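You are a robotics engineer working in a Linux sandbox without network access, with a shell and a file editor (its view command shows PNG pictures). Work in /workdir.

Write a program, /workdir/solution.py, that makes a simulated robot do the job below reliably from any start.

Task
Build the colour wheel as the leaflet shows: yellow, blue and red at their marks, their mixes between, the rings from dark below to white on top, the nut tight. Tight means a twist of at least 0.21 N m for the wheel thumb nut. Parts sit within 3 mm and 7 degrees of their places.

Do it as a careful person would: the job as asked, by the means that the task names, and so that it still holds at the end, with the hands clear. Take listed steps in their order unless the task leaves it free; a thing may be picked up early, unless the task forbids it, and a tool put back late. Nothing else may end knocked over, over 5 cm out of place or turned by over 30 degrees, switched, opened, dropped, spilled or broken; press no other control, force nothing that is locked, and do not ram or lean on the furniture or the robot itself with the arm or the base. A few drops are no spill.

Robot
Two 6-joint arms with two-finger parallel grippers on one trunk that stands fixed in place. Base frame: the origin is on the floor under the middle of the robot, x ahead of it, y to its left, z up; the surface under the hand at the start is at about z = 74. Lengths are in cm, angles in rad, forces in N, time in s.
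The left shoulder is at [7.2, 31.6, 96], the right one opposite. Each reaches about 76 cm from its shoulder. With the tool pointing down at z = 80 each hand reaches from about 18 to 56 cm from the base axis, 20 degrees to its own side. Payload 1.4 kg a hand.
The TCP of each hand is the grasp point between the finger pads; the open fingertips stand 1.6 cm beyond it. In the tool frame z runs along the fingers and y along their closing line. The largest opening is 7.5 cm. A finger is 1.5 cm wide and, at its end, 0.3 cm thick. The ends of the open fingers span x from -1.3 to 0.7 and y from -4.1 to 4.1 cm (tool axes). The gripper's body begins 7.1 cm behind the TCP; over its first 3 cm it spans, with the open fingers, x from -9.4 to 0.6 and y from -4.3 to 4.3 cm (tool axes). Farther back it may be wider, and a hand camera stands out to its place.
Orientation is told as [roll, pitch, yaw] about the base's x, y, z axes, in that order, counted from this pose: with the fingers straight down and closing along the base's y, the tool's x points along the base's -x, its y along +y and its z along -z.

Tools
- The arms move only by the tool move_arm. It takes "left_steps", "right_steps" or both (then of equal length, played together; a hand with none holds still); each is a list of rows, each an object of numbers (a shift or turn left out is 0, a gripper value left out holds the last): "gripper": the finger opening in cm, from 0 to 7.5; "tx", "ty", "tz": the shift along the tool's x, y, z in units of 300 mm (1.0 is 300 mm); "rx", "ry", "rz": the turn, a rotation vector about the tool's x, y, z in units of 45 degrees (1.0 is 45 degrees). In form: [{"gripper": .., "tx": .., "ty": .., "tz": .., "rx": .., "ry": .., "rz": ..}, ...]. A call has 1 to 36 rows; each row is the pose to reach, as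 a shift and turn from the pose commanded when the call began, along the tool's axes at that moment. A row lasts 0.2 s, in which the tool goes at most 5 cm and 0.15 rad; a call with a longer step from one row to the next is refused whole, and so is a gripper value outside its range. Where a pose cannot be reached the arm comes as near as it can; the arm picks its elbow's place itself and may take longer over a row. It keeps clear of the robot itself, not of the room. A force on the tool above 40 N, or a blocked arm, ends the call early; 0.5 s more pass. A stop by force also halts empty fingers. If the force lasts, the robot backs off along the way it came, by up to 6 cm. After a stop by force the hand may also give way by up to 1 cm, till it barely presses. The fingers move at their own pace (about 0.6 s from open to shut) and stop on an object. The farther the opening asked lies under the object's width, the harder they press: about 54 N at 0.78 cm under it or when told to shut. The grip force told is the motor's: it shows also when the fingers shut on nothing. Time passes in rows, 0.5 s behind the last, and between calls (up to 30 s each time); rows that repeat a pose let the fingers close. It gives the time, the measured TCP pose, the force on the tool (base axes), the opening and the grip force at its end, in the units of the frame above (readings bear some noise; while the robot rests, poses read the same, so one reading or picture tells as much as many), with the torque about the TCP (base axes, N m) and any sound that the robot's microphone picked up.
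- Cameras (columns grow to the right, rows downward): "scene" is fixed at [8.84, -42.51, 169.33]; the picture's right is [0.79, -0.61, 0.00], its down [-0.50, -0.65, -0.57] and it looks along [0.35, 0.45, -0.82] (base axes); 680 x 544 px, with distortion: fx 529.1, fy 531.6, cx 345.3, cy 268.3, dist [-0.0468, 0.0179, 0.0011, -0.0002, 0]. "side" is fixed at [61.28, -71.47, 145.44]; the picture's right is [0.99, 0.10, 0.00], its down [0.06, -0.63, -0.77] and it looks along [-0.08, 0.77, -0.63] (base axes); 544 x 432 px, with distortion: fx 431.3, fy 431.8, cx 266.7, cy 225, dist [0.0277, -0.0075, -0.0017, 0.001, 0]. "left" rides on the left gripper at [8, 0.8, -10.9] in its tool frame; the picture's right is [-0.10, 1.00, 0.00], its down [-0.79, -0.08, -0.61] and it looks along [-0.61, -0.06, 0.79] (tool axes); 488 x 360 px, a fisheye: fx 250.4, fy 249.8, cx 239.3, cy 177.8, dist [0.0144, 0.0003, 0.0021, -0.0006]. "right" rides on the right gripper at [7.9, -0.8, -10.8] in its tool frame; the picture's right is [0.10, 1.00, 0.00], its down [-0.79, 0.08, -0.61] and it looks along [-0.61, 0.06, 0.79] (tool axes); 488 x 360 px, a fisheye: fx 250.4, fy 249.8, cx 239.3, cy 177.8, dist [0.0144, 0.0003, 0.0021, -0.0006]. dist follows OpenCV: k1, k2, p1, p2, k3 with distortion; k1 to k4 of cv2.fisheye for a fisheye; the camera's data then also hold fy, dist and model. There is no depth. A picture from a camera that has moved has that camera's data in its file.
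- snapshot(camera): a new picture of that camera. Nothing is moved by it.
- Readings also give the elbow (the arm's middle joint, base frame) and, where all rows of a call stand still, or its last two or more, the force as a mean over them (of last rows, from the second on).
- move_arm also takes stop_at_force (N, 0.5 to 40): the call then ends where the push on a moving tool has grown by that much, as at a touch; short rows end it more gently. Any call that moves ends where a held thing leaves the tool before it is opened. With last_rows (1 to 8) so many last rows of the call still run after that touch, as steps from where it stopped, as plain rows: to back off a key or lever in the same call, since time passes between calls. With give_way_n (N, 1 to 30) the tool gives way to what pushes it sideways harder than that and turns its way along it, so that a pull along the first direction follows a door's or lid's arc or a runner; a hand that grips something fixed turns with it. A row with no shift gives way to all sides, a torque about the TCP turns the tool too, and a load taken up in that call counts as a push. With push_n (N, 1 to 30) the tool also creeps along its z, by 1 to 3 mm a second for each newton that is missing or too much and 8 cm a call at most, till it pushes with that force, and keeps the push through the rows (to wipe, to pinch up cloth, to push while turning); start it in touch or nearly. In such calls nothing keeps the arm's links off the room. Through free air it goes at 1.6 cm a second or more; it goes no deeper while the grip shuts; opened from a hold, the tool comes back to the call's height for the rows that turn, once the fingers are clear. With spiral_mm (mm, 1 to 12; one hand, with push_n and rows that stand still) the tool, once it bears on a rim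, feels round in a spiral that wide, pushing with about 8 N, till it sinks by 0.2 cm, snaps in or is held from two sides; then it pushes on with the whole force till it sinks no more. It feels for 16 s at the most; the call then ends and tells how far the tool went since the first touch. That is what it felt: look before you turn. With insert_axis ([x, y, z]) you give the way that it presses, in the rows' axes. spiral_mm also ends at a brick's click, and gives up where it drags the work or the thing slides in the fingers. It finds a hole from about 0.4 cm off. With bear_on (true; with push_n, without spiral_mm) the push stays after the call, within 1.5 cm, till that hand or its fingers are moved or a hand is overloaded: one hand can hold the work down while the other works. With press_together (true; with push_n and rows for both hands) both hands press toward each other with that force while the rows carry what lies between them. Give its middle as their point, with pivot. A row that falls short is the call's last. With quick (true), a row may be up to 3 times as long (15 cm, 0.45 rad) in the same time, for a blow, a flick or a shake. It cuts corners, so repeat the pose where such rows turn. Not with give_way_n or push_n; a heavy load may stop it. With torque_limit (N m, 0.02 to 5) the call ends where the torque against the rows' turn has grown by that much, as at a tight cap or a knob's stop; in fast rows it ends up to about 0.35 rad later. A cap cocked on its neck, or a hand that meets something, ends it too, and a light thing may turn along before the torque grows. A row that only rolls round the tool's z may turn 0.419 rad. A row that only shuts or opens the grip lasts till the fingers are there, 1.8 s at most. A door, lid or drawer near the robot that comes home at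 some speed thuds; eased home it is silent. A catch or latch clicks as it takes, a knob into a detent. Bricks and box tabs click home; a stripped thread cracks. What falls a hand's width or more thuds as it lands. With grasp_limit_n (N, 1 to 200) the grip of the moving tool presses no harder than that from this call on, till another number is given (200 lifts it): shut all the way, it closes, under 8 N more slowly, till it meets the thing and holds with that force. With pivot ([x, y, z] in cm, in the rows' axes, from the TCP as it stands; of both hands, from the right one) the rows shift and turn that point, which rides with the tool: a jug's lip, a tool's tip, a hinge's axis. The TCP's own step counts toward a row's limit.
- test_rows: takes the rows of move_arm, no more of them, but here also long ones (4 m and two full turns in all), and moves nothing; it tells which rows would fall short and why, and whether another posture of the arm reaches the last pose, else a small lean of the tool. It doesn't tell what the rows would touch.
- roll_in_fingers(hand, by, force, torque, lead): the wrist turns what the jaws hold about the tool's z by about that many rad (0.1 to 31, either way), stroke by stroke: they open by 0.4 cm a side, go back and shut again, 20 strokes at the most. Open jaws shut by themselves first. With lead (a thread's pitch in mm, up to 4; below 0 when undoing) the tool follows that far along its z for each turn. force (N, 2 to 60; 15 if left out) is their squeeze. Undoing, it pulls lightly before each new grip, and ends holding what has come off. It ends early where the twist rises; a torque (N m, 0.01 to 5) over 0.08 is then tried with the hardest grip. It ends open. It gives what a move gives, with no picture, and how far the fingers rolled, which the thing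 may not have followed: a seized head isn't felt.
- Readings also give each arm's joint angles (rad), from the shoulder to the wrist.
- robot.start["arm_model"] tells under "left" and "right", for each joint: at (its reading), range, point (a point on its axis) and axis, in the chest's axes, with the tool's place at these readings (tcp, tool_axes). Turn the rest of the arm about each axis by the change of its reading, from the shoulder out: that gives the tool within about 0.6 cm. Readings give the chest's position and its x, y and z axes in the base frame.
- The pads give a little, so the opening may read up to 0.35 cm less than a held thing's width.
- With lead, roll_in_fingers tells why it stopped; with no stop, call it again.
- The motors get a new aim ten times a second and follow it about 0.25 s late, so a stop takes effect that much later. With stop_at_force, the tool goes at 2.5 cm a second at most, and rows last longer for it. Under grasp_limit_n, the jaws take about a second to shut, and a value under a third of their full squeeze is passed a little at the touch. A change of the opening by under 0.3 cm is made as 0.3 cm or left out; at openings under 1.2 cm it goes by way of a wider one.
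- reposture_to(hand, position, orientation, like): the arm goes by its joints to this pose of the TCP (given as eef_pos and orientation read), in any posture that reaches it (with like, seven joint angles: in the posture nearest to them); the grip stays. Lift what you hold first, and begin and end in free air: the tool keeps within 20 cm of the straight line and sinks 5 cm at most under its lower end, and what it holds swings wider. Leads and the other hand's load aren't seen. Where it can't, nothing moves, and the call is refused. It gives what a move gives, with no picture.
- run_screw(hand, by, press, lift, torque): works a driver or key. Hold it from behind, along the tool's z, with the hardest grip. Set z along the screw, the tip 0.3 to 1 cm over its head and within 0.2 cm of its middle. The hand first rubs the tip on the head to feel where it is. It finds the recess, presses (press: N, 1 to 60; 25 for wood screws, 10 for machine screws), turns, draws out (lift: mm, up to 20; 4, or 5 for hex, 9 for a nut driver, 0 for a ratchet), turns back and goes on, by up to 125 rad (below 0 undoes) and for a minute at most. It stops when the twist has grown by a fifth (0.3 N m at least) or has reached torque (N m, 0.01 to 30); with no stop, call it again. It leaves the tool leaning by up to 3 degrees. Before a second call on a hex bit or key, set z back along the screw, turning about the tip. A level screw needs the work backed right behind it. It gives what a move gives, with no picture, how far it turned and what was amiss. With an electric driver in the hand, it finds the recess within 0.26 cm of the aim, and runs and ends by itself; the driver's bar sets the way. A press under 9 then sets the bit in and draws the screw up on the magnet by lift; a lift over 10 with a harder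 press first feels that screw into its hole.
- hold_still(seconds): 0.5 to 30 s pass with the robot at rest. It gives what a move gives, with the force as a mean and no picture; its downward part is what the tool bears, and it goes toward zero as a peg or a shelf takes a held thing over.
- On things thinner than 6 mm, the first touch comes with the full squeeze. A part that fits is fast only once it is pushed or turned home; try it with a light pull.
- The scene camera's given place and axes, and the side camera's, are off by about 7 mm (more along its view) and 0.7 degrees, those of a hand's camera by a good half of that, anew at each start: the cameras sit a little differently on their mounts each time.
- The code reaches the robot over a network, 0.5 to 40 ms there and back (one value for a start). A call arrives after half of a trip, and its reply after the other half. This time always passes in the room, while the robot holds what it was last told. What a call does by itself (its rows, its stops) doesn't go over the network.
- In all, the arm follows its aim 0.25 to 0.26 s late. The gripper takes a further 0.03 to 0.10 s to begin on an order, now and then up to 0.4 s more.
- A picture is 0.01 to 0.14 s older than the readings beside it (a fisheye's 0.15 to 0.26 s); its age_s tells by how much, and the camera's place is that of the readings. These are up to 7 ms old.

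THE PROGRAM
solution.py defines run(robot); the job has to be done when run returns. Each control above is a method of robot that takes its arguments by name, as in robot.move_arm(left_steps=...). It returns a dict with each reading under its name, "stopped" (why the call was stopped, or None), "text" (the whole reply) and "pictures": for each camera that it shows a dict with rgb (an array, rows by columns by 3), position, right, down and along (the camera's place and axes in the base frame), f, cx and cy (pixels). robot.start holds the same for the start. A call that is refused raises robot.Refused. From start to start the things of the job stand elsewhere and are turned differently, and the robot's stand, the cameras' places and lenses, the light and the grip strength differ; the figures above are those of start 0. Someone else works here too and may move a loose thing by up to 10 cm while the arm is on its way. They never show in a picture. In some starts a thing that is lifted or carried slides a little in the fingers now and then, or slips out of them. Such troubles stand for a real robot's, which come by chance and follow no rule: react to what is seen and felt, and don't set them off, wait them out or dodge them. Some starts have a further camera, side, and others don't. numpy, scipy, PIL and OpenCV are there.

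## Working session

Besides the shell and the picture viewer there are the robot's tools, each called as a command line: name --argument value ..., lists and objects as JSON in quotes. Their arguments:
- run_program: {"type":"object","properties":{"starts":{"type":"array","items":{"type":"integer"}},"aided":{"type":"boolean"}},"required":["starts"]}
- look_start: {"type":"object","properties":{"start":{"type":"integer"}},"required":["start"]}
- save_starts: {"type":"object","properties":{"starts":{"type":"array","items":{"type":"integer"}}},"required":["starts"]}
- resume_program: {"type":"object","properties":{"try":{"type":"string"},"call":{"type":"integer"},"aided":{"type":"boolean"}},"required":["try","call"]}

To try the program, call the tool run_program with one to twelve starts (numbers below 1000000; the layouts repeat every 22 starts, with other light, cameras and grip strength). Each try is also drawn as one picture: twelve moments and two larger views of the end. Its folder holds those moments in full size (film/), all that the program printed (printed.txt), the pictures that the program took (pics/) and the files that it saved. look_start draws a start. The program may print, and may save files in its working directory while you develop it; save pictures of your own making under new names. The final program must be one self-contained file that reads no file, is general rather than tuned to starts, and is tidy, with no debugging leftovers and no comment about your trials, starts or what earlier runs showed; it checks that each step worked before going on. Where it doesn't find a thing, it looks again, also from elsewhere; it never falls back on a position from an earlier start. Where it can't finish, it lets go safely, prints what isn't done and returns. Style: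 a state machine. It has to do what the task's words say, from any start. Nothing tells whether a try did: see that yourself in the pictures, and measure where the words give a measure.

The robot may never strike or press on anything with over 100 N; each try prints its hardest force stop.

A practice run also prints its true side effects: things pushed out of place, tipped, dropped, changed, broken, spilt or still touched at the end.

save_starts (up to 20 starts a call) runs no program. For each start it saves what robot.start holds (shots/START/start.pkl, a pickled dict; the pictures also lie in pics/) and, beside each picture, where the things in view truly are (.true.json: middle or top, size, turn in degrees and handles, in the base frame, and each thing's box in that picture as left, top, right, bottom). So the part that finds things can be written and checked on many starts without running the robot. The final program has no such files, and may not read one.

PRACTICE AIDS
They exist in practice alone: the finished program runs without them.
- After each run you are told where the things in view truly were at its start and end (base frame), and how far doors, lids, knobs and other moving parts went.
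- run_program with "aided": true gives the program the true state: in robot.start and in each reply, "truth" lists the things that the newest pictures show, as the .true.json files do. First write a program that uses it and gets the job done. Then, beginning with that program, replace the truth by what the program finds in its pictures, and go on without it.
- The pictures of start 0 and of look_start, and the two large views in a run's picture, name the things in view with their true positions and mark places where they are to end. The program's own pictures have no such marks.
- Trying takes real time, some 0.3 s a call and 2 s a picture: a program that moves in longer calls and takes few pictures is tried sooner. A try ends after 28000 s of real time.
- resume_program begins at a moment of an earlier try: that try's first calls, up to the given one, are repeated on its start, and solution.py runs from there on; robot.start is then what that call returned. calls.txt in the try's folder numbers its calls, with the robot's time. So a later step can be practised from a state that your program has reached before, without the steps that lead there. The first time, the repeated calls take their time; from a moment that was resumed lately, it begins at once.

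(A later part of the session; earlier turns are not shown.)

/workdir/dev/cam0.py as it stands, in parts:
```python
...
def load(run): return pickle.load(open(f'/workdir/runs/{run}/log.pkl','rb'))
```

View /workdir/v/a.png

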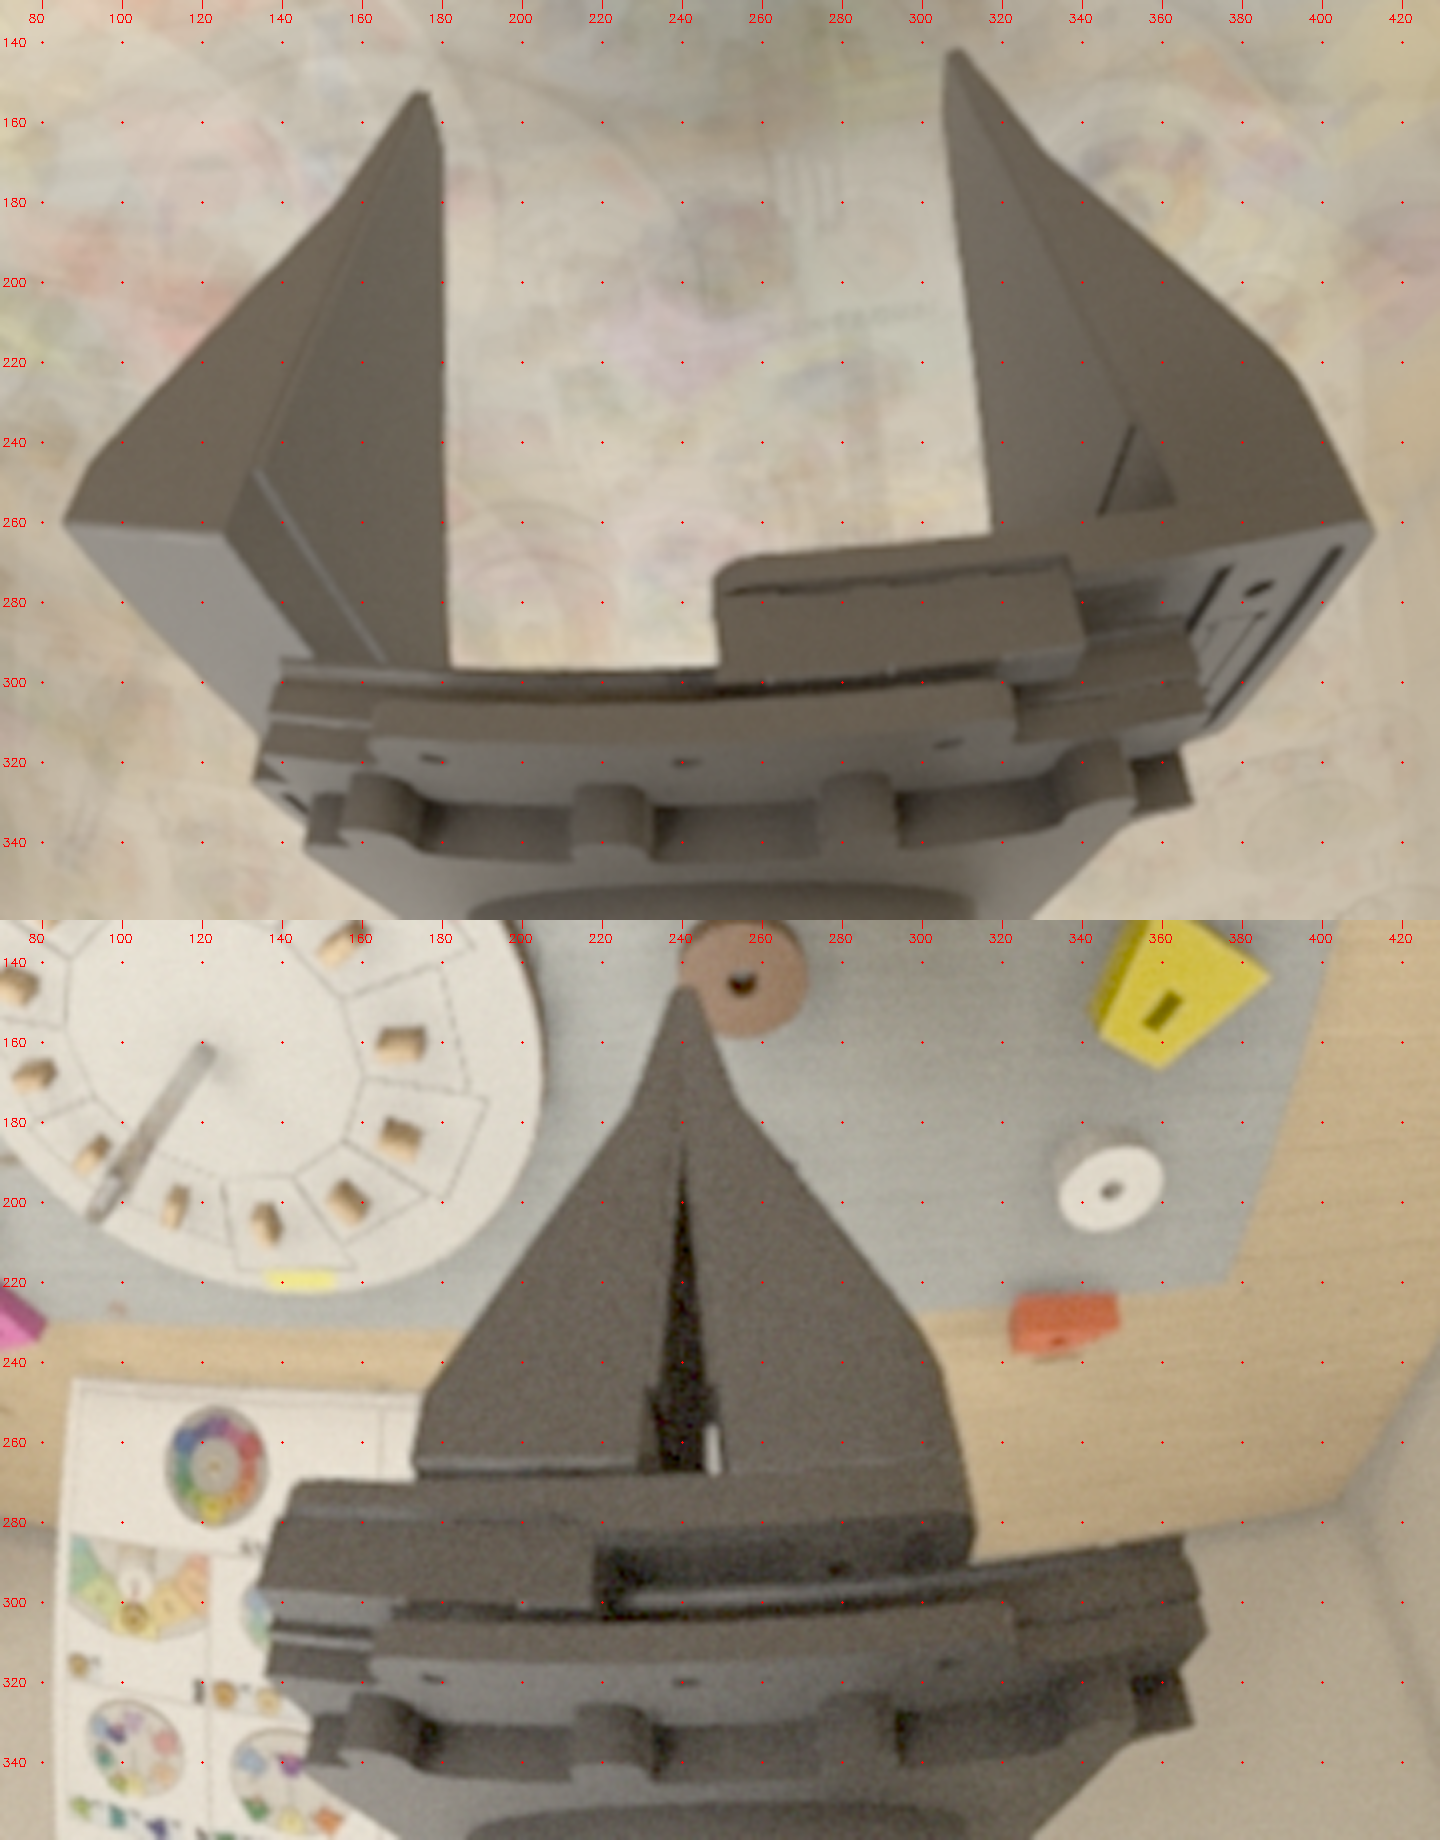

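```bash
cd /workdir; ls; ls dev runs shots | head -100; wc -l dev/*.py
```

```text
dev
pics
runs
shots
solution.py
start0
v
dev:
cal.pkl
cal2.pkl
cam0.py
e1.py
e2.py
e3.py
e4.py
kin0.py
lib0.py
mont.py
t1.py
t2.py
t3.py
t4.py
t5.py
t6.py
t7.py
trk0.py

runs:
002_start0
003_start0
004_start0
005_start1
005_start4
005_start9

shots:
0
1
10
11
12
13
14
15
16
17
18
19
2
3
4
5
6
7
8
9
   28 dev/cam0.py
   29 dev/e1.py
   23 dev/e2.py
   18 dev/e3.py
   32 dev/e4.py
   21 dev/kin0.py
   87 dev/lib0.py
   11 dev/mont.py
   16 dev/t1.py
   12 dev/t2.py
   26 dev/t3.py
   13 dev/t4.py
   26 dev/t5.py
   31 dev/t6.py
   13 dev/t7.py
  136 dev/trk0.py
  522 total
```

```bash
cd /workdir/dev; cat lib0.py; cat cam0.py
```

```text
import math, time, pickle
import numpy as np, cv2
from scipy.spatial.transform import Rotation as Rot
np.set_printoptions(precision=3,suppress=True,linewidth=170)
R0=np.diag([-1.,1.,-1.]); UP=np.array([0,0,1.])
def rv(v): return Rot.from_rotvec(np.asarray(v,float)).as_matrix()
def vr(R): return Rot.from_matrix(R).as_rotvec()
def Rz(a): return rv([0,0,a])
def Ry(a): return rv([0,a,0])
def Rx(a): return rv([a,0,0])
def unit(v): return np.asarray(v,float)/np.linalg.norm(v)
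def wrap(a): return (a+np.pi)%(2*np.pi)-np.pi
D=np.pi/180
SH={'left':np.array([6.,30.,96.]),'right':np.array([6.,-30.,96.])}
LO=np.array([-2.583,-1.536,0.035,-1.536,0.035,-2.059]);HI=np.array([3.019,2.059,3.054,1.536,3.107,2.059])
L1=26.4;L2=math.hypot(24.5,6);B2=math.atan2(6,24.5)
def toolR(az,lean,roll=0.):
    return Rz(az)@Ry(-lean)@Rz(roll)@R0
def fk(h,q):
    """q: azimuth, shoulder, elbow, wrist pitch, wrist swing, roll (right arm signs)"""
    A=Rz(q[0]);p=SH[h]+A@[2,0,0]
    p=p+A@Ry(q[1])@[0,0,L1]
    A2=A@Ry(q[1]+q[2]-np.pi/2);p=p+A2@[24.5,0,6]
    A3=A@Ry(q[1]+q[2]+q[3]-np.pi);p=p+A3@[0,0,-7.4]
    A4=A3@Rx(-(q[4]-np.pi/2))@Rz(-q[5])
    return p+A4@[-4.4,0,-16.63],A4@R0
def qof(h,j):
    j=np.array(j,float)[[0,1,3,4,5,6]]
    if h=='left': j=j*[-1,1,1,1,-1,-1]+[0,0,0,0,np.pi,0]
    return j
def jof(h,q):
    q=np.array(q,float)
    if h=='left': q=q*[-1,1,1,1,-1,-1]+[0,0,0,0,np.pi,0]
    return [q[0],q[1],0.,q[2],q[3],q[4],q[5]]
def ik(h,p,R):
    W=np.asarray(p)-R@[4.4,0,16.63]-SH[h]
    az=math.atan2(W[1],W[0]);A=Rz(az);W=A.T@W;M=A.T@R@R0
    z=M[:,2];pit=math.atan2(z[0],z[2]);sw=math.asin(np.clip(z[1],-1,1))
    N=(Ry(pit)@Rx(-sw)).T@M;roll=-math.atan2(N[1,0],N[0,0])
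    J=W+Ry(pit)@[0,0,7.4]-[2,0,0];d=math.hypot(J[0],J[2])
    slack=L1+L2-d;d=min(d,L1+L2-1e-9)
    e=math.acos(np.clip((d*d-L1*L1-L2*L2)/(2*L1*L2),-1,1))
    s=math.atan2(J[0],J[2])-math.atan2(L2*math.sin(e),L1+L2*math.cos(e))
    q2=e+B2
    return np.array([az,s,q2,pit+np.pi-s-q2,sw+np.pi/2,roll]),slack
def margin(h,p,R):
    q,sl=ik(h,p,R)
    return min((q-LO)[1:].min(),(HI-q)[1:].min()),sl
class Bot:
    def __init__(s,robot):
        s.robot=robot;s.r=robot.start;s.log=[];s.n=0
        s.cmd={h:s.pose(h) for h in SH}
    def pose(s,h,r=None):
        r=r or s.r
        return np.array(r[h+'_eef_pos'],float),Rot.from_euler('xyz',r[h+'_orientation']).as_matrix()@R0
    def rows(s,h,path,grip=None):
        p0,Rc=s.cmd[h];out=[]
        for p,R in path:
            t=Rc.T@(p-p0)/30;w=vr(Rc.T@R)/(np.pi/4)
            row=dict(tx=t[0],ty=t[1],tz=t[2],rx=w[0],ry=w[1],rz=w[2])
            row={k:float(v) for k,v in row.items()}
            if grip is not None: row['gripper']=float(grip)
            out.append(row)
        return out
    def line(s,h,p,R,step=3.,rstep=.12,n=1):
        p0,Rc=s.cmd[h];w=vr(Rc.T@R);p=np.asarray(p,float)
        n=max(n,int(np.ceil(max(np.linalg.norm(p-p0)/step,np.linalg.norm(w)/rstep))))
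        return [(p0+(p-p0)*k/n,Rc@rv(w*k/n)) for k in range(1,n+1)]
    def play(s,h,path,grip=None,**kw):
        while path:
            part,path=path[:36],path[36:]
            s.r=s.robot.move_arm(**{h+'_steps':s.rows(h,part,grip)},**kw)
            s.cmd[h]=part[-1]
            if s.r['stopped']:
                print('STOP',s.r['stopped']);break
        return s.r
    def go(s,h,p,R,grip=None,step=3.,n=1,hold=0,**kw):
        path=s.line(h,p,R,step=step,n=n)
        s.play(h,path+[path[-1]]*hold,grip,**kw);s.show(h)
    def show(s,h):
        p,R=s.pose(h);pc,Rc=s.cmd[h]
        print(f"t={s.r['t']:.1f}",h,'p',p,'err',p-pc,'rerr',vr(R@Rc.T)/D,'F',s.r[h+'_ft_force'],'T',s.r[h+'_torque'],'op',s.r[h+'_opening'],s.r[h+'_finger_force'],'q',qof(h,s.r[h+'_joint angles']))
    def snap(s,c,tag=''):
        r=s.robot.snapshot(camera=c);pic=r['pictures'][c]
        s.log.append(dict(tag=tag,cam=c,pic=dict(pic),r={k:v for k,v in r.items() if k!='pictures'},last={k:v for k,v in s.r.items() if k!='pictures'}))
        return pic
    def save(s): pickle.dump(s.log,open('log.pkl','wb'))
from lib0 import *
from scipy.optimize import least_squares
from PIL import Image
class Cam:
    def __init__(s,pic):
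        s.rgb=np.asarray(pic['rgb']);s.p=np.array(pic['position'],float)
        M=np.array([pic['right'],pic['down'],pic['along']],float).T;u,_,v=np.linalg.svd(M);s.R=u@v
        s.f=np.array([pic['f'],pic.get('fy',pic['f'])]);s.c=np.array([pic['cx'],pic['cy']]);s.k=np.array(pic['dist']);s.fish=pic['model']=='fisheye'
    def pc(s,X):
        k=s.k
        if s.fish:
            r=np.hypot(X[...,0],X[...,1])+1e-12;t=np.arctan2(r,X[...,2]);t2=t*t
            return X[...,:2]*(t*(1+t2*(k[0]+t2*(k[1]+t2*(k[2]+t2*k[3]))))/r)[...,None]*s.f+s.c
        x=X[...,0]/X[...,2];y=X[...,1]/X[...,2];r2=x*x+y*y;g=1+r2*(k[0]+r2*(k[1]+r2*k[4]))
        return np.stack([x*g+2*k[2]*x*y+k[3]*(r2+2*x*x),y*g+k[2]*(r2+2*y*y)+2*k[3]*x*y],-1)*s.f+s.c
    def px(s,X): return s.pc((np.asarray(X,float)-s.p)@s.R)
    def ray(s,uv):
        uv=np.asarray(uv,float).reshape(-1,1,2);K=np.array([[s.f[0],0,s.c[0]],[0,s.f[1],s.c[1]],[0,0,1]])
        n=(cv2.fisheye.undistortPoints(uv,K,s.k) if s.fish else cv2.undistortPoints(uv,K,s.k)).reshape(-1,2)
        d=np.c_[n,np.ones(len(n))]@s.R.T
        return d/np.linalg.norm(d,axis=1)[:,None]
    def plane(s,uv,z):
        d=s.ray(uv);return s.p+d*((z-s.p[2])/d[:,2])[:,None]
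    def top(s,c,half,z,res):
        g=np.arange(-half,half,res);X,Y=np.meshgrid(c[0]+g,c[1]-g)
        uv=s.px(np.stack([X,Y,0*X+z],-1)).astype(np.float32)
        return cv2.remap(s.rgb,uv[...,0],uv[...,1],cv2.INTER_CUBIC)
def load(run): return pickle.load(open(f'/workdir/runs/{run}/log.pkl','rb'))
```

```bash
cd /workdir/dev; cat trk0.py; cat t6.py
```

```text
from cam0 import *
from scipy.spatial import ConvexHull
def mk(R=None,p=(0,0,0)):
    T=np.eye(4)
    if R is not None: T[:3,:3]=R
    T[:3,3]=p;return T
def ap(T,X): return np.asarray(X)@T[:3,:3].T+T[:3,3]
inv=np.linalg.inv
def seg(a,b,step=.4,trim=.12):
    a=np.array(a,float);b=np.array(b,float);L=np.linalg.norm(b-a);t=(b-a)/L;n=max(1,int(round((L-2*trim)/step)))
    s=trim+(L-2*trim)*(np.arange(n)+.5)/n
    return a+s[:,None]*t,np.tile(t,(n,1))
def planes(V):
    e=ConvexHull(V).equations;_,i=np.unique(e.round(4),axis=0,return_index=True);return e[i]
def hidden(eye,X,solids,grow=0.):
    out=np.zeros(len(X),bool);d=X-eye
    for E in solids:
        a=E[:,:3]@eye+E[:,3]-grow;b=d@E[:,:3].T
        t=-a/np.where(abs(b)<1e-9,1e-9,b)
        lo=np.where(b<0,t,0).max(1);hi=np.where(b>=0,t,.995).min(1)
        out|=lo<np.minimum(hi,.995)
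    return out
P=dict(r0=6.3,l0=5.3,l1=3.9,l2=4.6,gap=.08,rp=8.2,pl=.75,pw=.35,ph=1.1,th=1.6,post=.42,m0=11.7,m1=12.6,mw=1.5,z1=7.9,thr=.33,top=9.6)
def wheel_samples(P,eye):
    """rows: point, tangent (inside lies to the left seen from the eye), kind"""
    out=[]
    def add(s,kind,flip=False): out.append((s[0],-s[1] if flip else s[1],np.full(len(s[0]),kind)))
    t15=np.tan(15*D)
    for k in range(12):
        A=Rz(-30*D*k);L=[P['l0'],P['l1'],P['l2'],P['l1']][k%4];r0=P['r0'];r1=r0+L;g=P['gap']
        def pt(r,y,z=0): return A@[r,y,z]
        def fix(a,b,n): 
            a=np.array(a);b=np.array(b);s=(np.arange(n)+1)/(n+1);return a+s[:,None]*(b-a),np.tile(unit(b-a),(n,1))
        add(fix(pt(r0,-r0*t15),pt(r0,r0*t15),5),0);add(fix(pt(r1,-r1*t15),pt(r1,r1*t15),9),0)
        add(fix(pt(r0,r0*t15),pt(r0+3.9,(r0+3.9)*t15),5),1)
        if k%4==0:
            add(fix(pt(P['m0'],P['mw']),pt(P['m0'],-P['mw']),5),3);add(fix(pt(P['m1'],-P['mw']),pt(P['m1'],P['mw']),5),3)
            add(fix(pt(P['m0'],-P['mw']*P['m0']/12.2),pt(P['m1'],-P['mw']*P['m1']/12.2),2),3);add(fix(pt(P['m1'],P['mw']*P['m1']/12.2),pt(P['m0'],P['mw']*P['m0']/12.2),2),3)
        c=[pt(P['rp']+a*P['pl'],b*P['pw']) for a,b in((-1,-1),(1,-1),(1,1),(-1,1))];up=UP*P['ph']
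        fr=[np.cross(c[(i+1)%4]-c[i],UP)@(eye-c[i])>0 for i in range(4)]
        for i in range(4):
            a,b=c[i],c[(i+1)%4];n=3 if i%2==0 else 1
            if fr[i]: add(fix(a,b,n),4)
            else: add(fix(a+up,b+up,n),5)
            if fr[i] and not fr[i-1]: add(fix(a+up*.8,a,2),4)
            if fr[i-1] and not fr[i]: add(fix(a,a+up*.8,2),4)
    a=np.arange(120)*3*D;u=np.c_[np.cos(a),np.sin(a),0*a];t=np.cross(UP,u)
    add((u*13,t),2)
    f=(u*(eye-u*13)).sum(1)>4;add((u[f]*13-UP*P['th'],t[f]),6)
    s=unit(np.cross(UP,eye))
    for sg in(1,-1):
        add(fix(s*sg*P['post']+UP*.3,s*sg*P['post']+UP*7.3,10),7,sg<0)
        add(fix(s*sg*P['thr']+UP*(P['top']-1.4),s*sg*P['thr']+UP*(P['top']-.2),3),8,sg<0)
    e=unit(eye*[1,1,0]);zz=-1 if eye[2]>P['top'] else 1
    add((np.array([UP*P['top']+e*zz*P['thr']*.8]),np.array([-s])),9)
    return [np.concatenate(x) for x in zip(*out)]
def wheel_solids(P):
    S=[]
    for k in range(12):
        S.append(planes(np.array([Rz(-30*D*k)@[P['rp']+a*(P['pl']-.05),b*(P['pw']-.05),z] for a in(-1,1) for b in(-1,1) for z in(0,P['ph']-.05)])))
    S.append(planes(np.array([[.38*np.cos(a),.38*np.sin(a),z] for a in np.arange(8)*np.pi/4 for z in(0,P['top']-2)])))
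    return S
def gripmask(h,op,shape=(360,488)):
    m=np.zeros(shape,np.uint8);d=(7.5-op)/7.5
    polys=[[(176+d*64,148),(184+d*60,152),(186+d*55,300),(132+d*30,316),(82+d*88,262),(112+d*80,215)],[(309-d*67,138),(392-d*90,215),(418-d*105,262),(372-d*40,322),(312-d*75,270),(303-d*65,145)],
      [(130,292),(245,292),(245,264),(375,255),(375,335),(335,360),(150,360),(130,330)]]
    for p in polys:
        p=np.array(p,float)
        if h=='right': p[:,0]=475-p[:,0]
        cv2.fillPoly(m,[p.astype(np.int32)],1)
    return cv2.dilate(m,np.ones((9,9),np.uint8))
def remap(img,uv):
    sh=uv.shape[:-1];uv=uv.reshape(-1,2).astype(np.float32);n=len(uv);pad=(-n)%256
    uv=np.r_[uv,np.zeros((pad,2),np.float32)].reshape(-1,256,2)
    o=cv2.remap(img,uv,None,cv2.INTER_LINEAR,borderMode=cv2.BORDER_REPLICATE)
    return o.reshape(n+pad,-1)[:n].reshape(sh+img.shape[2:])
def normals(c,T,X,Tn):
    uv=c.px(ap(T,X));t=c.px(ap(T,X+Tn*.02))-uv;t/=np.linalg.norm(t,axis=1)[:,None]+1e-12
    return uv,t,np.c_[-t[:,1],t[:,0]]
def measure(c,T,X,Tn,K,mask,rng):
    uv,t,n=normals(c,T,X,Tn);off=np.arange(-rng-3,rng+3.01,.5)
    g=uv[:,None,None]+off[None,:,None,None]*n[:,None,None]+np.array([-1,0,1])[None,None,:,None]*t[:,None,None]
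    I=remap(c.img,g).mean(2);bad=remap(mask,g[:,:,1])>0;Y=I.mean(2)
    m=len(off);sl=lambda k:slice(6+k,m-6+k)
    d=I[:,sl(-2)]-I[:,sl(2)];base=Y[:,sl(-2)]+Y[:,sl(2)]+20
    sat=lambda I:1-(I.min(-1)+3)/(I.max(-1)+3)
    ds=sat(I[:,sl(-4)])-sat(I[:,sl(4)]);mag=np.linalg.norm(d,axis=2)/base
    ridge=(np.minimum(Y[:,sl(-5)],Y[:,sl(5)])*.5+.25*(Y[:,sl(-5)]+Y[:,sl(5)])-Y[:,sl(0)])/base*3
    ridge*=(sat(I[:,sl(0)])<.45)
    k=K[:,None]
    S=np.where(k<2,ridge,np.where(k==2,mag*(d[...,2]>0),np.where(k<6,mag*(ds>.08),np.where(k==6,mag*(d[...,2]<0),mag))))
    S=np.where(bad[:,sl(-3)]|bad[:,sl(3)],0,S);o=off[sl(0)]
    pk=np.zeros_like(S,bool);pk[:,1:-1]=(S[:,1:-1]>=S[:,2:])&(S[:,1:-1]>S[:,:-2])&(S[:,2:]>0)&(S[:,:-2]>0)
    V=np.where(pk,np.minimum(S,.35)*np.exp(-.5*(o/(.7*rng))**2),0);i=V.argmax(1).clip(1,len(o)-2);r=np.arange(len(S))
    a,b,e=S[r,i-1],S[r,i],S[r,i+1];sub=np.clip(.5*(a-e)/(a-2*b+e-1e-9),-.5,.5)
    w=np.where(V[r,i]>0,np.clip((b-.04)/.12,0,1),0)
    return uv+n*(o[i]+.5*sub)[:,None],n,w,~bad[:,m//2]
def prep(c,h,op):
    c.img=cv2.GaussianBlur(c.rgb.astype(np.float32),(0,0),.6)
    m=gripmask(h,op) if c.fish else np.zeros(c.rgb.shape[:2],np.uint8)
    m[:3]=m[-3:]=1;m[:,:3]=m[:,-3:]=1
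    if c.fish:
        y,x=np.mgrid[:360,:488];m|=np.hypot(x-c.c[0],y-c.c[1])>258
    c.mask=m.astype(np.float32)
def twist(x,T,cen): return mk(rv(x[3:]),x[:3]+cen-rv(x[3:])@cen)@T
WS=wheel_solids(P)
def visible(c,T,P):
    eye=ap(inv(T),c.p);X,Tn,K=wheel_samples(P,eye);ok=~hidden(eye,X,WS);return X,Tn,K,ok
def coarse(c,T,rs):
    X,Tn,K,ok=visible(c,T,P);ok&=np.isin(K,(2,3,4,5));X,Tn,K=X[ok],Tn[ok],K[ok]
    lg=np.log(c.img+8);sat=lg.max(2)-lg.min(2);lum=lg[...,2]
    uv,t,n=normals(c,T,X,Tn);W=ap(T,X)-c.p;mu=np.zeros(6);C=np.diag([.7,.7,.7,.05,.05,.05])**2
    for blur,N in((5,1500),(4,500),(3,400),(2.5,300),(2,300),(1.5,300)):
        F=cv2.GaussianBlur(np.dstack([lum,sat,c.mask]),(0,0),blur*.6)
        x=rs.multivariate_normal(mu,C,N);x[0]=mu
        Y=np.einsum('nij,mj->nmi',Rot.from_rotvec(x[:,3:]).as_matrix(),W)+x[:,None,:3]
        u=c.pc(Y@c.R);a=remap(F,u-n*blur);b=remap(F,u+n*blur)
        s=np.clip(np.where(K==2,(a-b)[...,0]/.3,(a-b)[...,1]/.25),-1,1);v=np.clip(1-2*(a[...,2]+b[...,2]),0,1)
        sc=(s*v+.25*(1-v)).mean(1);e=x[np.argsort(-sc)[:max(15,N//25)]];mu=e[:6].mean(0);C=np.cov(e.T)*1.2+np.diag([.03]*3+[.002]*3)**2
    return twist(e[0],T,c.p)
def refine(c,T,ranges=(6,4,3,2,2),kinds=(0,1,2,3,4)):
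    for rng in ranges:
        X,Tn,K,ok=visible(c,T,P);ok&=np.isin(K,kinds);X,Tn,K=X[ok],Tn[ok],K[ok]
        tg,n,w,vis=measure(c,T,X,Tn,K,c.mask,rng)
        for it in range(3):
            W=ap(T,X);uv=c.px(W);r=((tg-uv)*n).sum(1)
            g=np.stack([((c.px(W+e*.01)-uv)*n).sum(1)/.01 for e in np.eye(3)],1);J=np.c_[g,np.cross(W-T[:3,3],g)]
            ww=w/(1+(r/(rng*.25))**2)**2;H=J.T@(J*ww[:,None])+np.diag([.1]*3+[30]*3)
            T=twist(np.linalg.solve(H,J.T@(ww*r)),T,T[:3,3])
    good=(w>.3)&(abs(r)<1)
    return T,good.sum(),good.sum()/max(vis.sum(),1),np.sqrt(np.mean(r[good]**2))
def draw(c,T,sc=2):
    im=cv2.resize(c.rgb,None,fx=sc,fy=sc,interpolation=cv2.INTER_CUBIC);X,Tn,K,ok=visible(c,T,P)
    for u in c.px(ap(T,X[ok])): cv2.circle(im,tuple(((u+.5)*sc-.5).round().astype(int).tolist()),1,(0,255,0),-1)
    im[cv2.resize(c.mask,None,fx=sc,fy=sc)>0]//=2
    return im
from trk0 import *
cal=pickle.load(open('cal2.pkl','rb'))
def grav(q):
    a=q[1];b=q[1]+q[2]-np.pi/2;c=q[1]+q[2]+q[3]-np.pi
    t3=-np.sin(c)*np.cos(q[4]-np.pi/2)*1.3;t2=t3+np.cos(b-.2)*5.5;t1=t2+np.sin(a)*8
    return np.array([0,t1,t2,t3,np.cos(c)*np.sin(q[4]-np.pi/2),0])
for run in sorted({o['run'] for o in cal}):
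  for h in SH:
    O=[o for o in cal if o['run']==run and o['h']==h];Q=[];C=[];S=[];Ee=[];pq=None;s=np.zeros(6)
    for o in O:
        r=o['r'];Tt=mk(Rot.from_euler('xyz',r[h+'_orientation']).as_matrix()@R0,r[h+'_eef_pos']);Tc=mk(o['camR'],o['camp'])
        M=inv(Tt)@Tc;q=ik(h,Tt[:3,3],Tt[:3,:3])[0];Q.append(q);C.append(o['T0']@inv(o['T'])@Tc)
        if pq is not None: s=np.clip(s+(q-pq)/.004,-1,1)
        pq=q;S.append(s.copy());Ee.append(ik(h,*o['cmd'])[0]-q)
    def res(x,mode):
        out=[]
        for q,c,s,ee in zip(Q,C,S,Ee):
            dq=x[:6].copy()
            if 'g' in mode: dq+=x[18:24]*grav(q)
            if 'b' in mode: dq+=x[24:30]*s
            if 'e' in mode: dq+=x[24:30]*ee/.02
            if 's' in mode: dq+=x[30:36]*(q-[0,.5,1.4,.9,1.57,0])
            p,R=fk(h,q+dq);T=mk(rv(x[15:18]),x[12:15])@mk(R,p)@M@mk(rv(x[9:12]),x[6:9]) if 'w' in mode else mk(R,p)@M@mk(rv(x[9:12]),x[6:9])
            out.append(np.r_[(ap(T,[0,0,14])-ap(c,[0,0,14])),vr(T[:3,:3]@c[:3,:3].T)/D*.3])
        return np.r_[np.ravel(out),x[:6]*1,x[6:9]*.2,x[9:12]*10,x[12:15]*.5,x[15:18]*20,x[18:]*2]
    print(run,h)
    for mode in ('','g','gb','ge','gbs','gbsw'):
        o=least_squares(res,np.zeros(36),args=(mode,),loss='soft_l1',f_scale=.15);r=o.fun[:6*len(Q)].reshape(-1,6)
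        print('  ',mode.ljust(4),'rms',np.sqrt((r**2).mean(0))/[1,1,1,.3,.3,.3])
        if mode=='gb': print('     off',o.x[:6]/D,'mount',o.x[6:9],o.x[9:12]/D,'\n     g',o.x[18:24]/D,'b',o.x[24:30]/D)
        if mode=='gbs': print('     s',o.x[30:])
```

```bash
cd /workdir; ls start0 start0/pics shots/0 shots/0/pics; cat dev/e4.py; cat dev/mont.py; python3 -c "
import pickle
s=pickle.load(open('shots/0/start.pkl','rb'))
print(s.keys())
print(s['text'][:1500] if 'text' in s else '')
"; cat shots/0/pics/000_scene.true.json | head -c 3000
```

```text
shots/0:
pics
start.pkl

shots/0/pics:
000_left.json
000_left.png
000_left.true.json
000_right.json
000_right.png
000_right.true.json
000_scene.json
000_scene.png
000_scene.true.json
000_side.json
000_side.png
000_side.true.json

start0:
pics

start0/pics:
000_left.json
000_left.png
000_right.json
000_right.png
000_scene.json
000_scene.png
000_side.json
000_side.png
def run(robot):
    b=Bot(robot);rng=np.random.default_rng(1)
    W=np.array([t['centre'] for t in robot.start['truth'] if t['name']=='wheel base'][0]);W[2]=76.8
    for h,sg in (('left',1),('right',-1)):
        p=np.array([32,30*sg,98.])
        b.r=robot.reposture_to(hand=h,position=list(p),orientation=[0,0,0]);b.cmd[h]=(p,R0.copy());b.show(h)
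        b.log.append(dict(tag='cmd',h=h,cmd=b.cmd[h],r={k:v for k,v in b.r.items() if k not in('pictures','truth')}))
        n=0
        while n<24:
            p=np.array([rng.uniform(33,56),W[1]+sg*rng.uniform(-8,22),rng.uniform(84,96)])
            az=math.atan2(*(p-SH[h])[1::-1])
            R=toolR(az+rng.uniform(-1.7,1.7)*(rng.random()<.6),rng.uniform(-.1,.6),rng.uniform(-.6,.6))
            m,sl=margin(h,p,R)
            if m<.08 or sl<.8: continue
            c=p+R@[8,0,-10.9];v=R.T@(W-c);v/=np.linalg.norm(v)
            if v@unit([-.4,0,.9])<.8: continue
            path=b.line(h,p,R)
            def ok(p,R):
                m,sl=margin(h,p,R)
                pts=np.array([p+R@np.array(k) for k in ([0,4,1.6],[0,-4,1.6],[8,0,-10.9],[4,0,-11],[-9,4,-7],[-9,-4,-7],[0,0,-7])])
                dd=np.hypot(*(pts-W)[:,:2].T)
                return m>.03 and sl>.4 and not ((dd<7)&(pts[:,2]<89.5)).any() and pts[:,2].min()>81
            if not all(ok(*x) for x in path): continue
            n+=1
            b.go(h,p,R,hold=2);b.snap(h,'cal');b.log[-1]['cmd']=b.cmd[h]
            if n%3==0:
                for k in range(2):
                    p2=p+rng.uniform(-1,1,3);R2=rv(rng.uniform(-.04,.04,3))@R
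                    if ok(p2,R2): b.go(h,p2,R2,hold=1);b.snap(h,'cal');b.log[-1]['cmd']=b.cmd[h]
        b.go(h,b.cmd[h][0]*[1,1,0]+[-4,0,98],b.cmd[h][1])
        b.go(h,[28,40*sg,98],toolR(0,0))
    b.save()
import sys
from PIL import Image,ImageDraw
# usage: mont.py out cols scale files...
out,cols,sc=sys.argv[1],int(sys.argv[2]),float(sys.argv[3]);fs=sys.argv[4:]
ims=[Image.open(f).convert('RGB') for f in fs]
w=int(max(i.width for i in ims)*sc);h=int(max(i.height for i in ims)*sc)
W=Image.new('RGB',(w*cols,h*((len(ims)+cols-1)//cols)))
for k,(i,f) in enumerate(zip(ims,fs)):
    i=i.resize((int(i.width*sc),int(i.height*sc)),Image.LANCZOS);ImageDraw.Draw(i).text((3,3),f.split('/')[-1],fill=(0,255,0))
    W.paste(i,(w*(k%cols),h*(k//cols)))
W.save(out)
dict_keys(['stopped', 'text', 't', 'left_eef_pos', 'left_orientation', 'left_ft_force', 'left_torque', 'left_opening', 'left_finger_force', 'left_joint angles', 'left_elbow', 'right_eef_pos', 'right_orientation', 'right_ft_force', 'right_torque', 'right_opening', 'right_finger_force', 'right_joint angles', 'right_elbow', 'chest position', 'chest axes', 'pictures', 'arm_model'])
t: 0.0
left_eef_pos: [18.75, 53.02, 102.49]
left_orientation: [0.012, 0.009, 0.016]
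left_ft_force: [-0.2, -0.5, -0.4]
left_torque: [-0.03, -0.03, 0.02]
left_opening: 7.5
left_finger_force: 0.0
left_joint angles: [-0.925, 0.068, 0.0, 1.578, 1.492, 1.585, -0.909]
left_elbow: [8.29, 33.01, 122.29]
right_eef_pos: [30.52, -37.54, 96.83]
right_orientation: [-0.009, 0.038, -0.016]
right_ft_force: [0.0, 0.2, -0.4]
right_torque: [0.01, 0.03, -0.01]
right_opening: 7.5
right_finger_force: 0.0
right_joint angles: [-0.248, 0.134, 0.0, 1.735, 1.306, 1.588, -0.232]
right_elbow: [11.4, -31.4, 122.21]
chest position: [-0.01, -0.01, 95.99]
chest axes: [[1.0, -0.0004, 0.0], [0.0004, 1.0, 0.0], [0.0, 0.0, 1.0]]
{"time_s": 0.0, "things": [{"name": "wheel base", "centre": [54.0, 16.0, 80.8], "size": [26.0, 26.0, 11.2], "yaw": -90.0, "tilt": 0, "foot_top_z": [75.2, 86.4], "box": [282, 195, 399, 290]}, {"name": "yellow colour block", "centre": [54.2, 51.3, 76.1], "size": [6.0, 5.3, 1.8], "yaw": 60.0, "tilt": 0, "foot_top_z": [75.2, 77.0], "box": [245, 144, 268, 165]}, {"name": "lime colour block", "centre": [45.1, -10.4, 76.1], "size": [5.3, 3.9, 1.8], "yaw": -123.0, "tilt": 0, "foot_top_z": [75.2, 77.0], "box": [375, 331, 398, 359]}, {"name": "green colour block", "centre": [44.3, 36.1, 76.1], "size": [5.6, 4.6, 1.8], "yaw": -56.0, "tilt": 0, "foot_top_z": [75.2, 77.0], "box": [245, 194, 270, 217]}, {"name": "teal colour block", "centre": [34.7, -8.3, 74.9], "size": [5.3, 3.9, 1.8], "yaw": -139.0, "tilt": 0, "foot_top_z": [74.0, 75.8], "box": [325, 358, 349, 387]}, {"name": "blue colour block", "centre": [35.8, 33.6, 74.9], "size": [6.0, 5.3, 1.8], "yaw": 66.0, "tilt": 0, "foot_top_z": [74.0, 75.8], "box": [217, 223, 244, 247]}, {"name": "indigo colour block", "centre": [46.8, -31.4, 74.9], "size": [5.3, 3.9, 1.8], "yaw": 123.0, "tilt": 0, "foot_top_z": [74.0, 75.8]}, {"name":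 "violet colour block", "centre": [62.5, 34.2, 76.1], "size": [5.6, 4.6, 1.8], "yaw": -42.0, "tilt": 0, "foot_top_z": [75.2, 77.0], "box": [313, 167, 335, 186]}, {"name": "magenta colour block", "centre": [70.1, -5.7, 76.1], "size": [5.3, 3.9, 1.8], "yaw": -76.0, "tilt": 0, "foot_top_z": [75.2, 77.0], "box": [449, 253, 475, 278]}, {"name": "red colour block", "centre": [49.7, -1.9, 76.1], "size": [6.0, 5.3, 1.8], "yaw": 168.0, "tilt": 0, "foot_top_z": [75.2, 77.0], "box": [364, 289, 395, 321]}, {"name": "vermilion colour block", "centre": [72.4, 49.9, 75.8], "size": [5.3, 3.9, 1.8], "yaw": 81.0, "tilt": 26, "foot_top_z": [73.9, 77.6], "box": [307, 120, 328, 135]}, {"name": "orange colour block", "centre": [66.8, -25.0, 76.1], "size": [5.6, 4.6, 1.8], "yaw": 55.0, "tilt": 0, "foot_top_z": [75.2, 77.0], "box": [501, 323, 531, 350]}, {"name": "amber colour block", "centre": [37.5, 56.7, 75.5], "size": [5.3, 3.9, 1.8], "yaw": -34.0, "tilt": 16, "foot_top_z": [73.8, 77.3], "box": [178, 161, 201, 181]}, {"name": "black tone ring", "centre": [62.0, -4.0, 76.0], "size": [4.4, 4.4, 1.6], "yaw": -90.0, "tilt": 0, "foot_top_z": [75.2, 76.8], "box": [416, 270, 438, 291]}, {"name": "umber tone ring", "centre": [53.0, 36.0, 76.0], "size": [4.4, 4.4, 1.6], "yaw": -90.0, "tilt": 0, "foot_top_z": [75.2, 76.8], "box": [278, 181, 296, 199]}, {"name": "ochre tone ring", "centre": [54.1, -18.8, 76.0], "size": [4.4, 4.4, 1.6], "yaw": -171.0, "tilt": 0, "foot_top_z": [75.2, 76.8], "box": [437, 340, 461, 364]}]}
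```

View /workdir/start0/pics/000_scene.png

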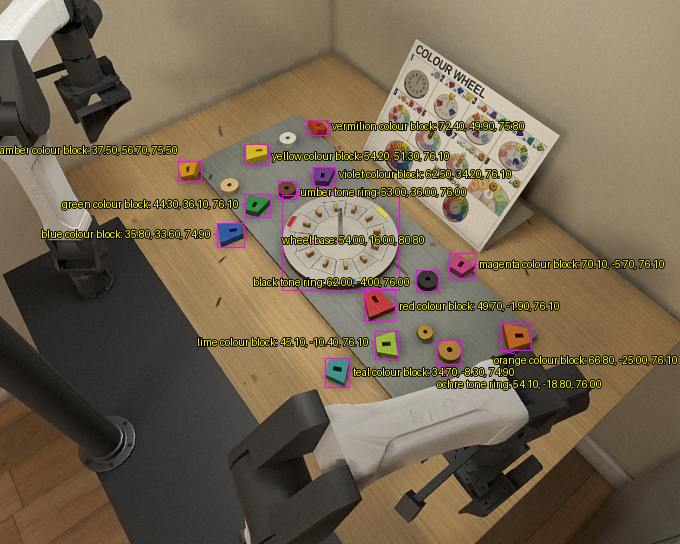

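```bash
cd /workdir; ls runs/002_start0/pics | head -50; python3 dev/mont.py v/a.png 3 1.0 $(ls runs/002_start0/pics/*_left.png runs/002_start0/pics/*_right.png | head -12)
```

```text
000_left.json
000_left.png
000_right.json
000_right.png
000_scene.json
000_scene.png
000_side.json
000_side.png
002_left.json
002_left.png
004_left.json
004_left.png
007_left.json
007_left.png
008_scene.json
008_scene.png
009_side.json
009_side.png
011_left.json
011_left.png
013_left.json
013_left.png
015_left.json
015_left.png
018_left.json
018_left.png
019_scene.json
019_scene.png
020_side.json
020_side.png
023_left.json
023_left.png
025_left.json
025_left.png
029_left.json
029_left.png
033_left.json
033_left.png
035_left.json
035_left.png
038_right.json
038_right.png
040_right.json
040_right.png
042_right.json
042_right.png
043_scene.json
043_scene.png
044_side.json
044_side.png
```

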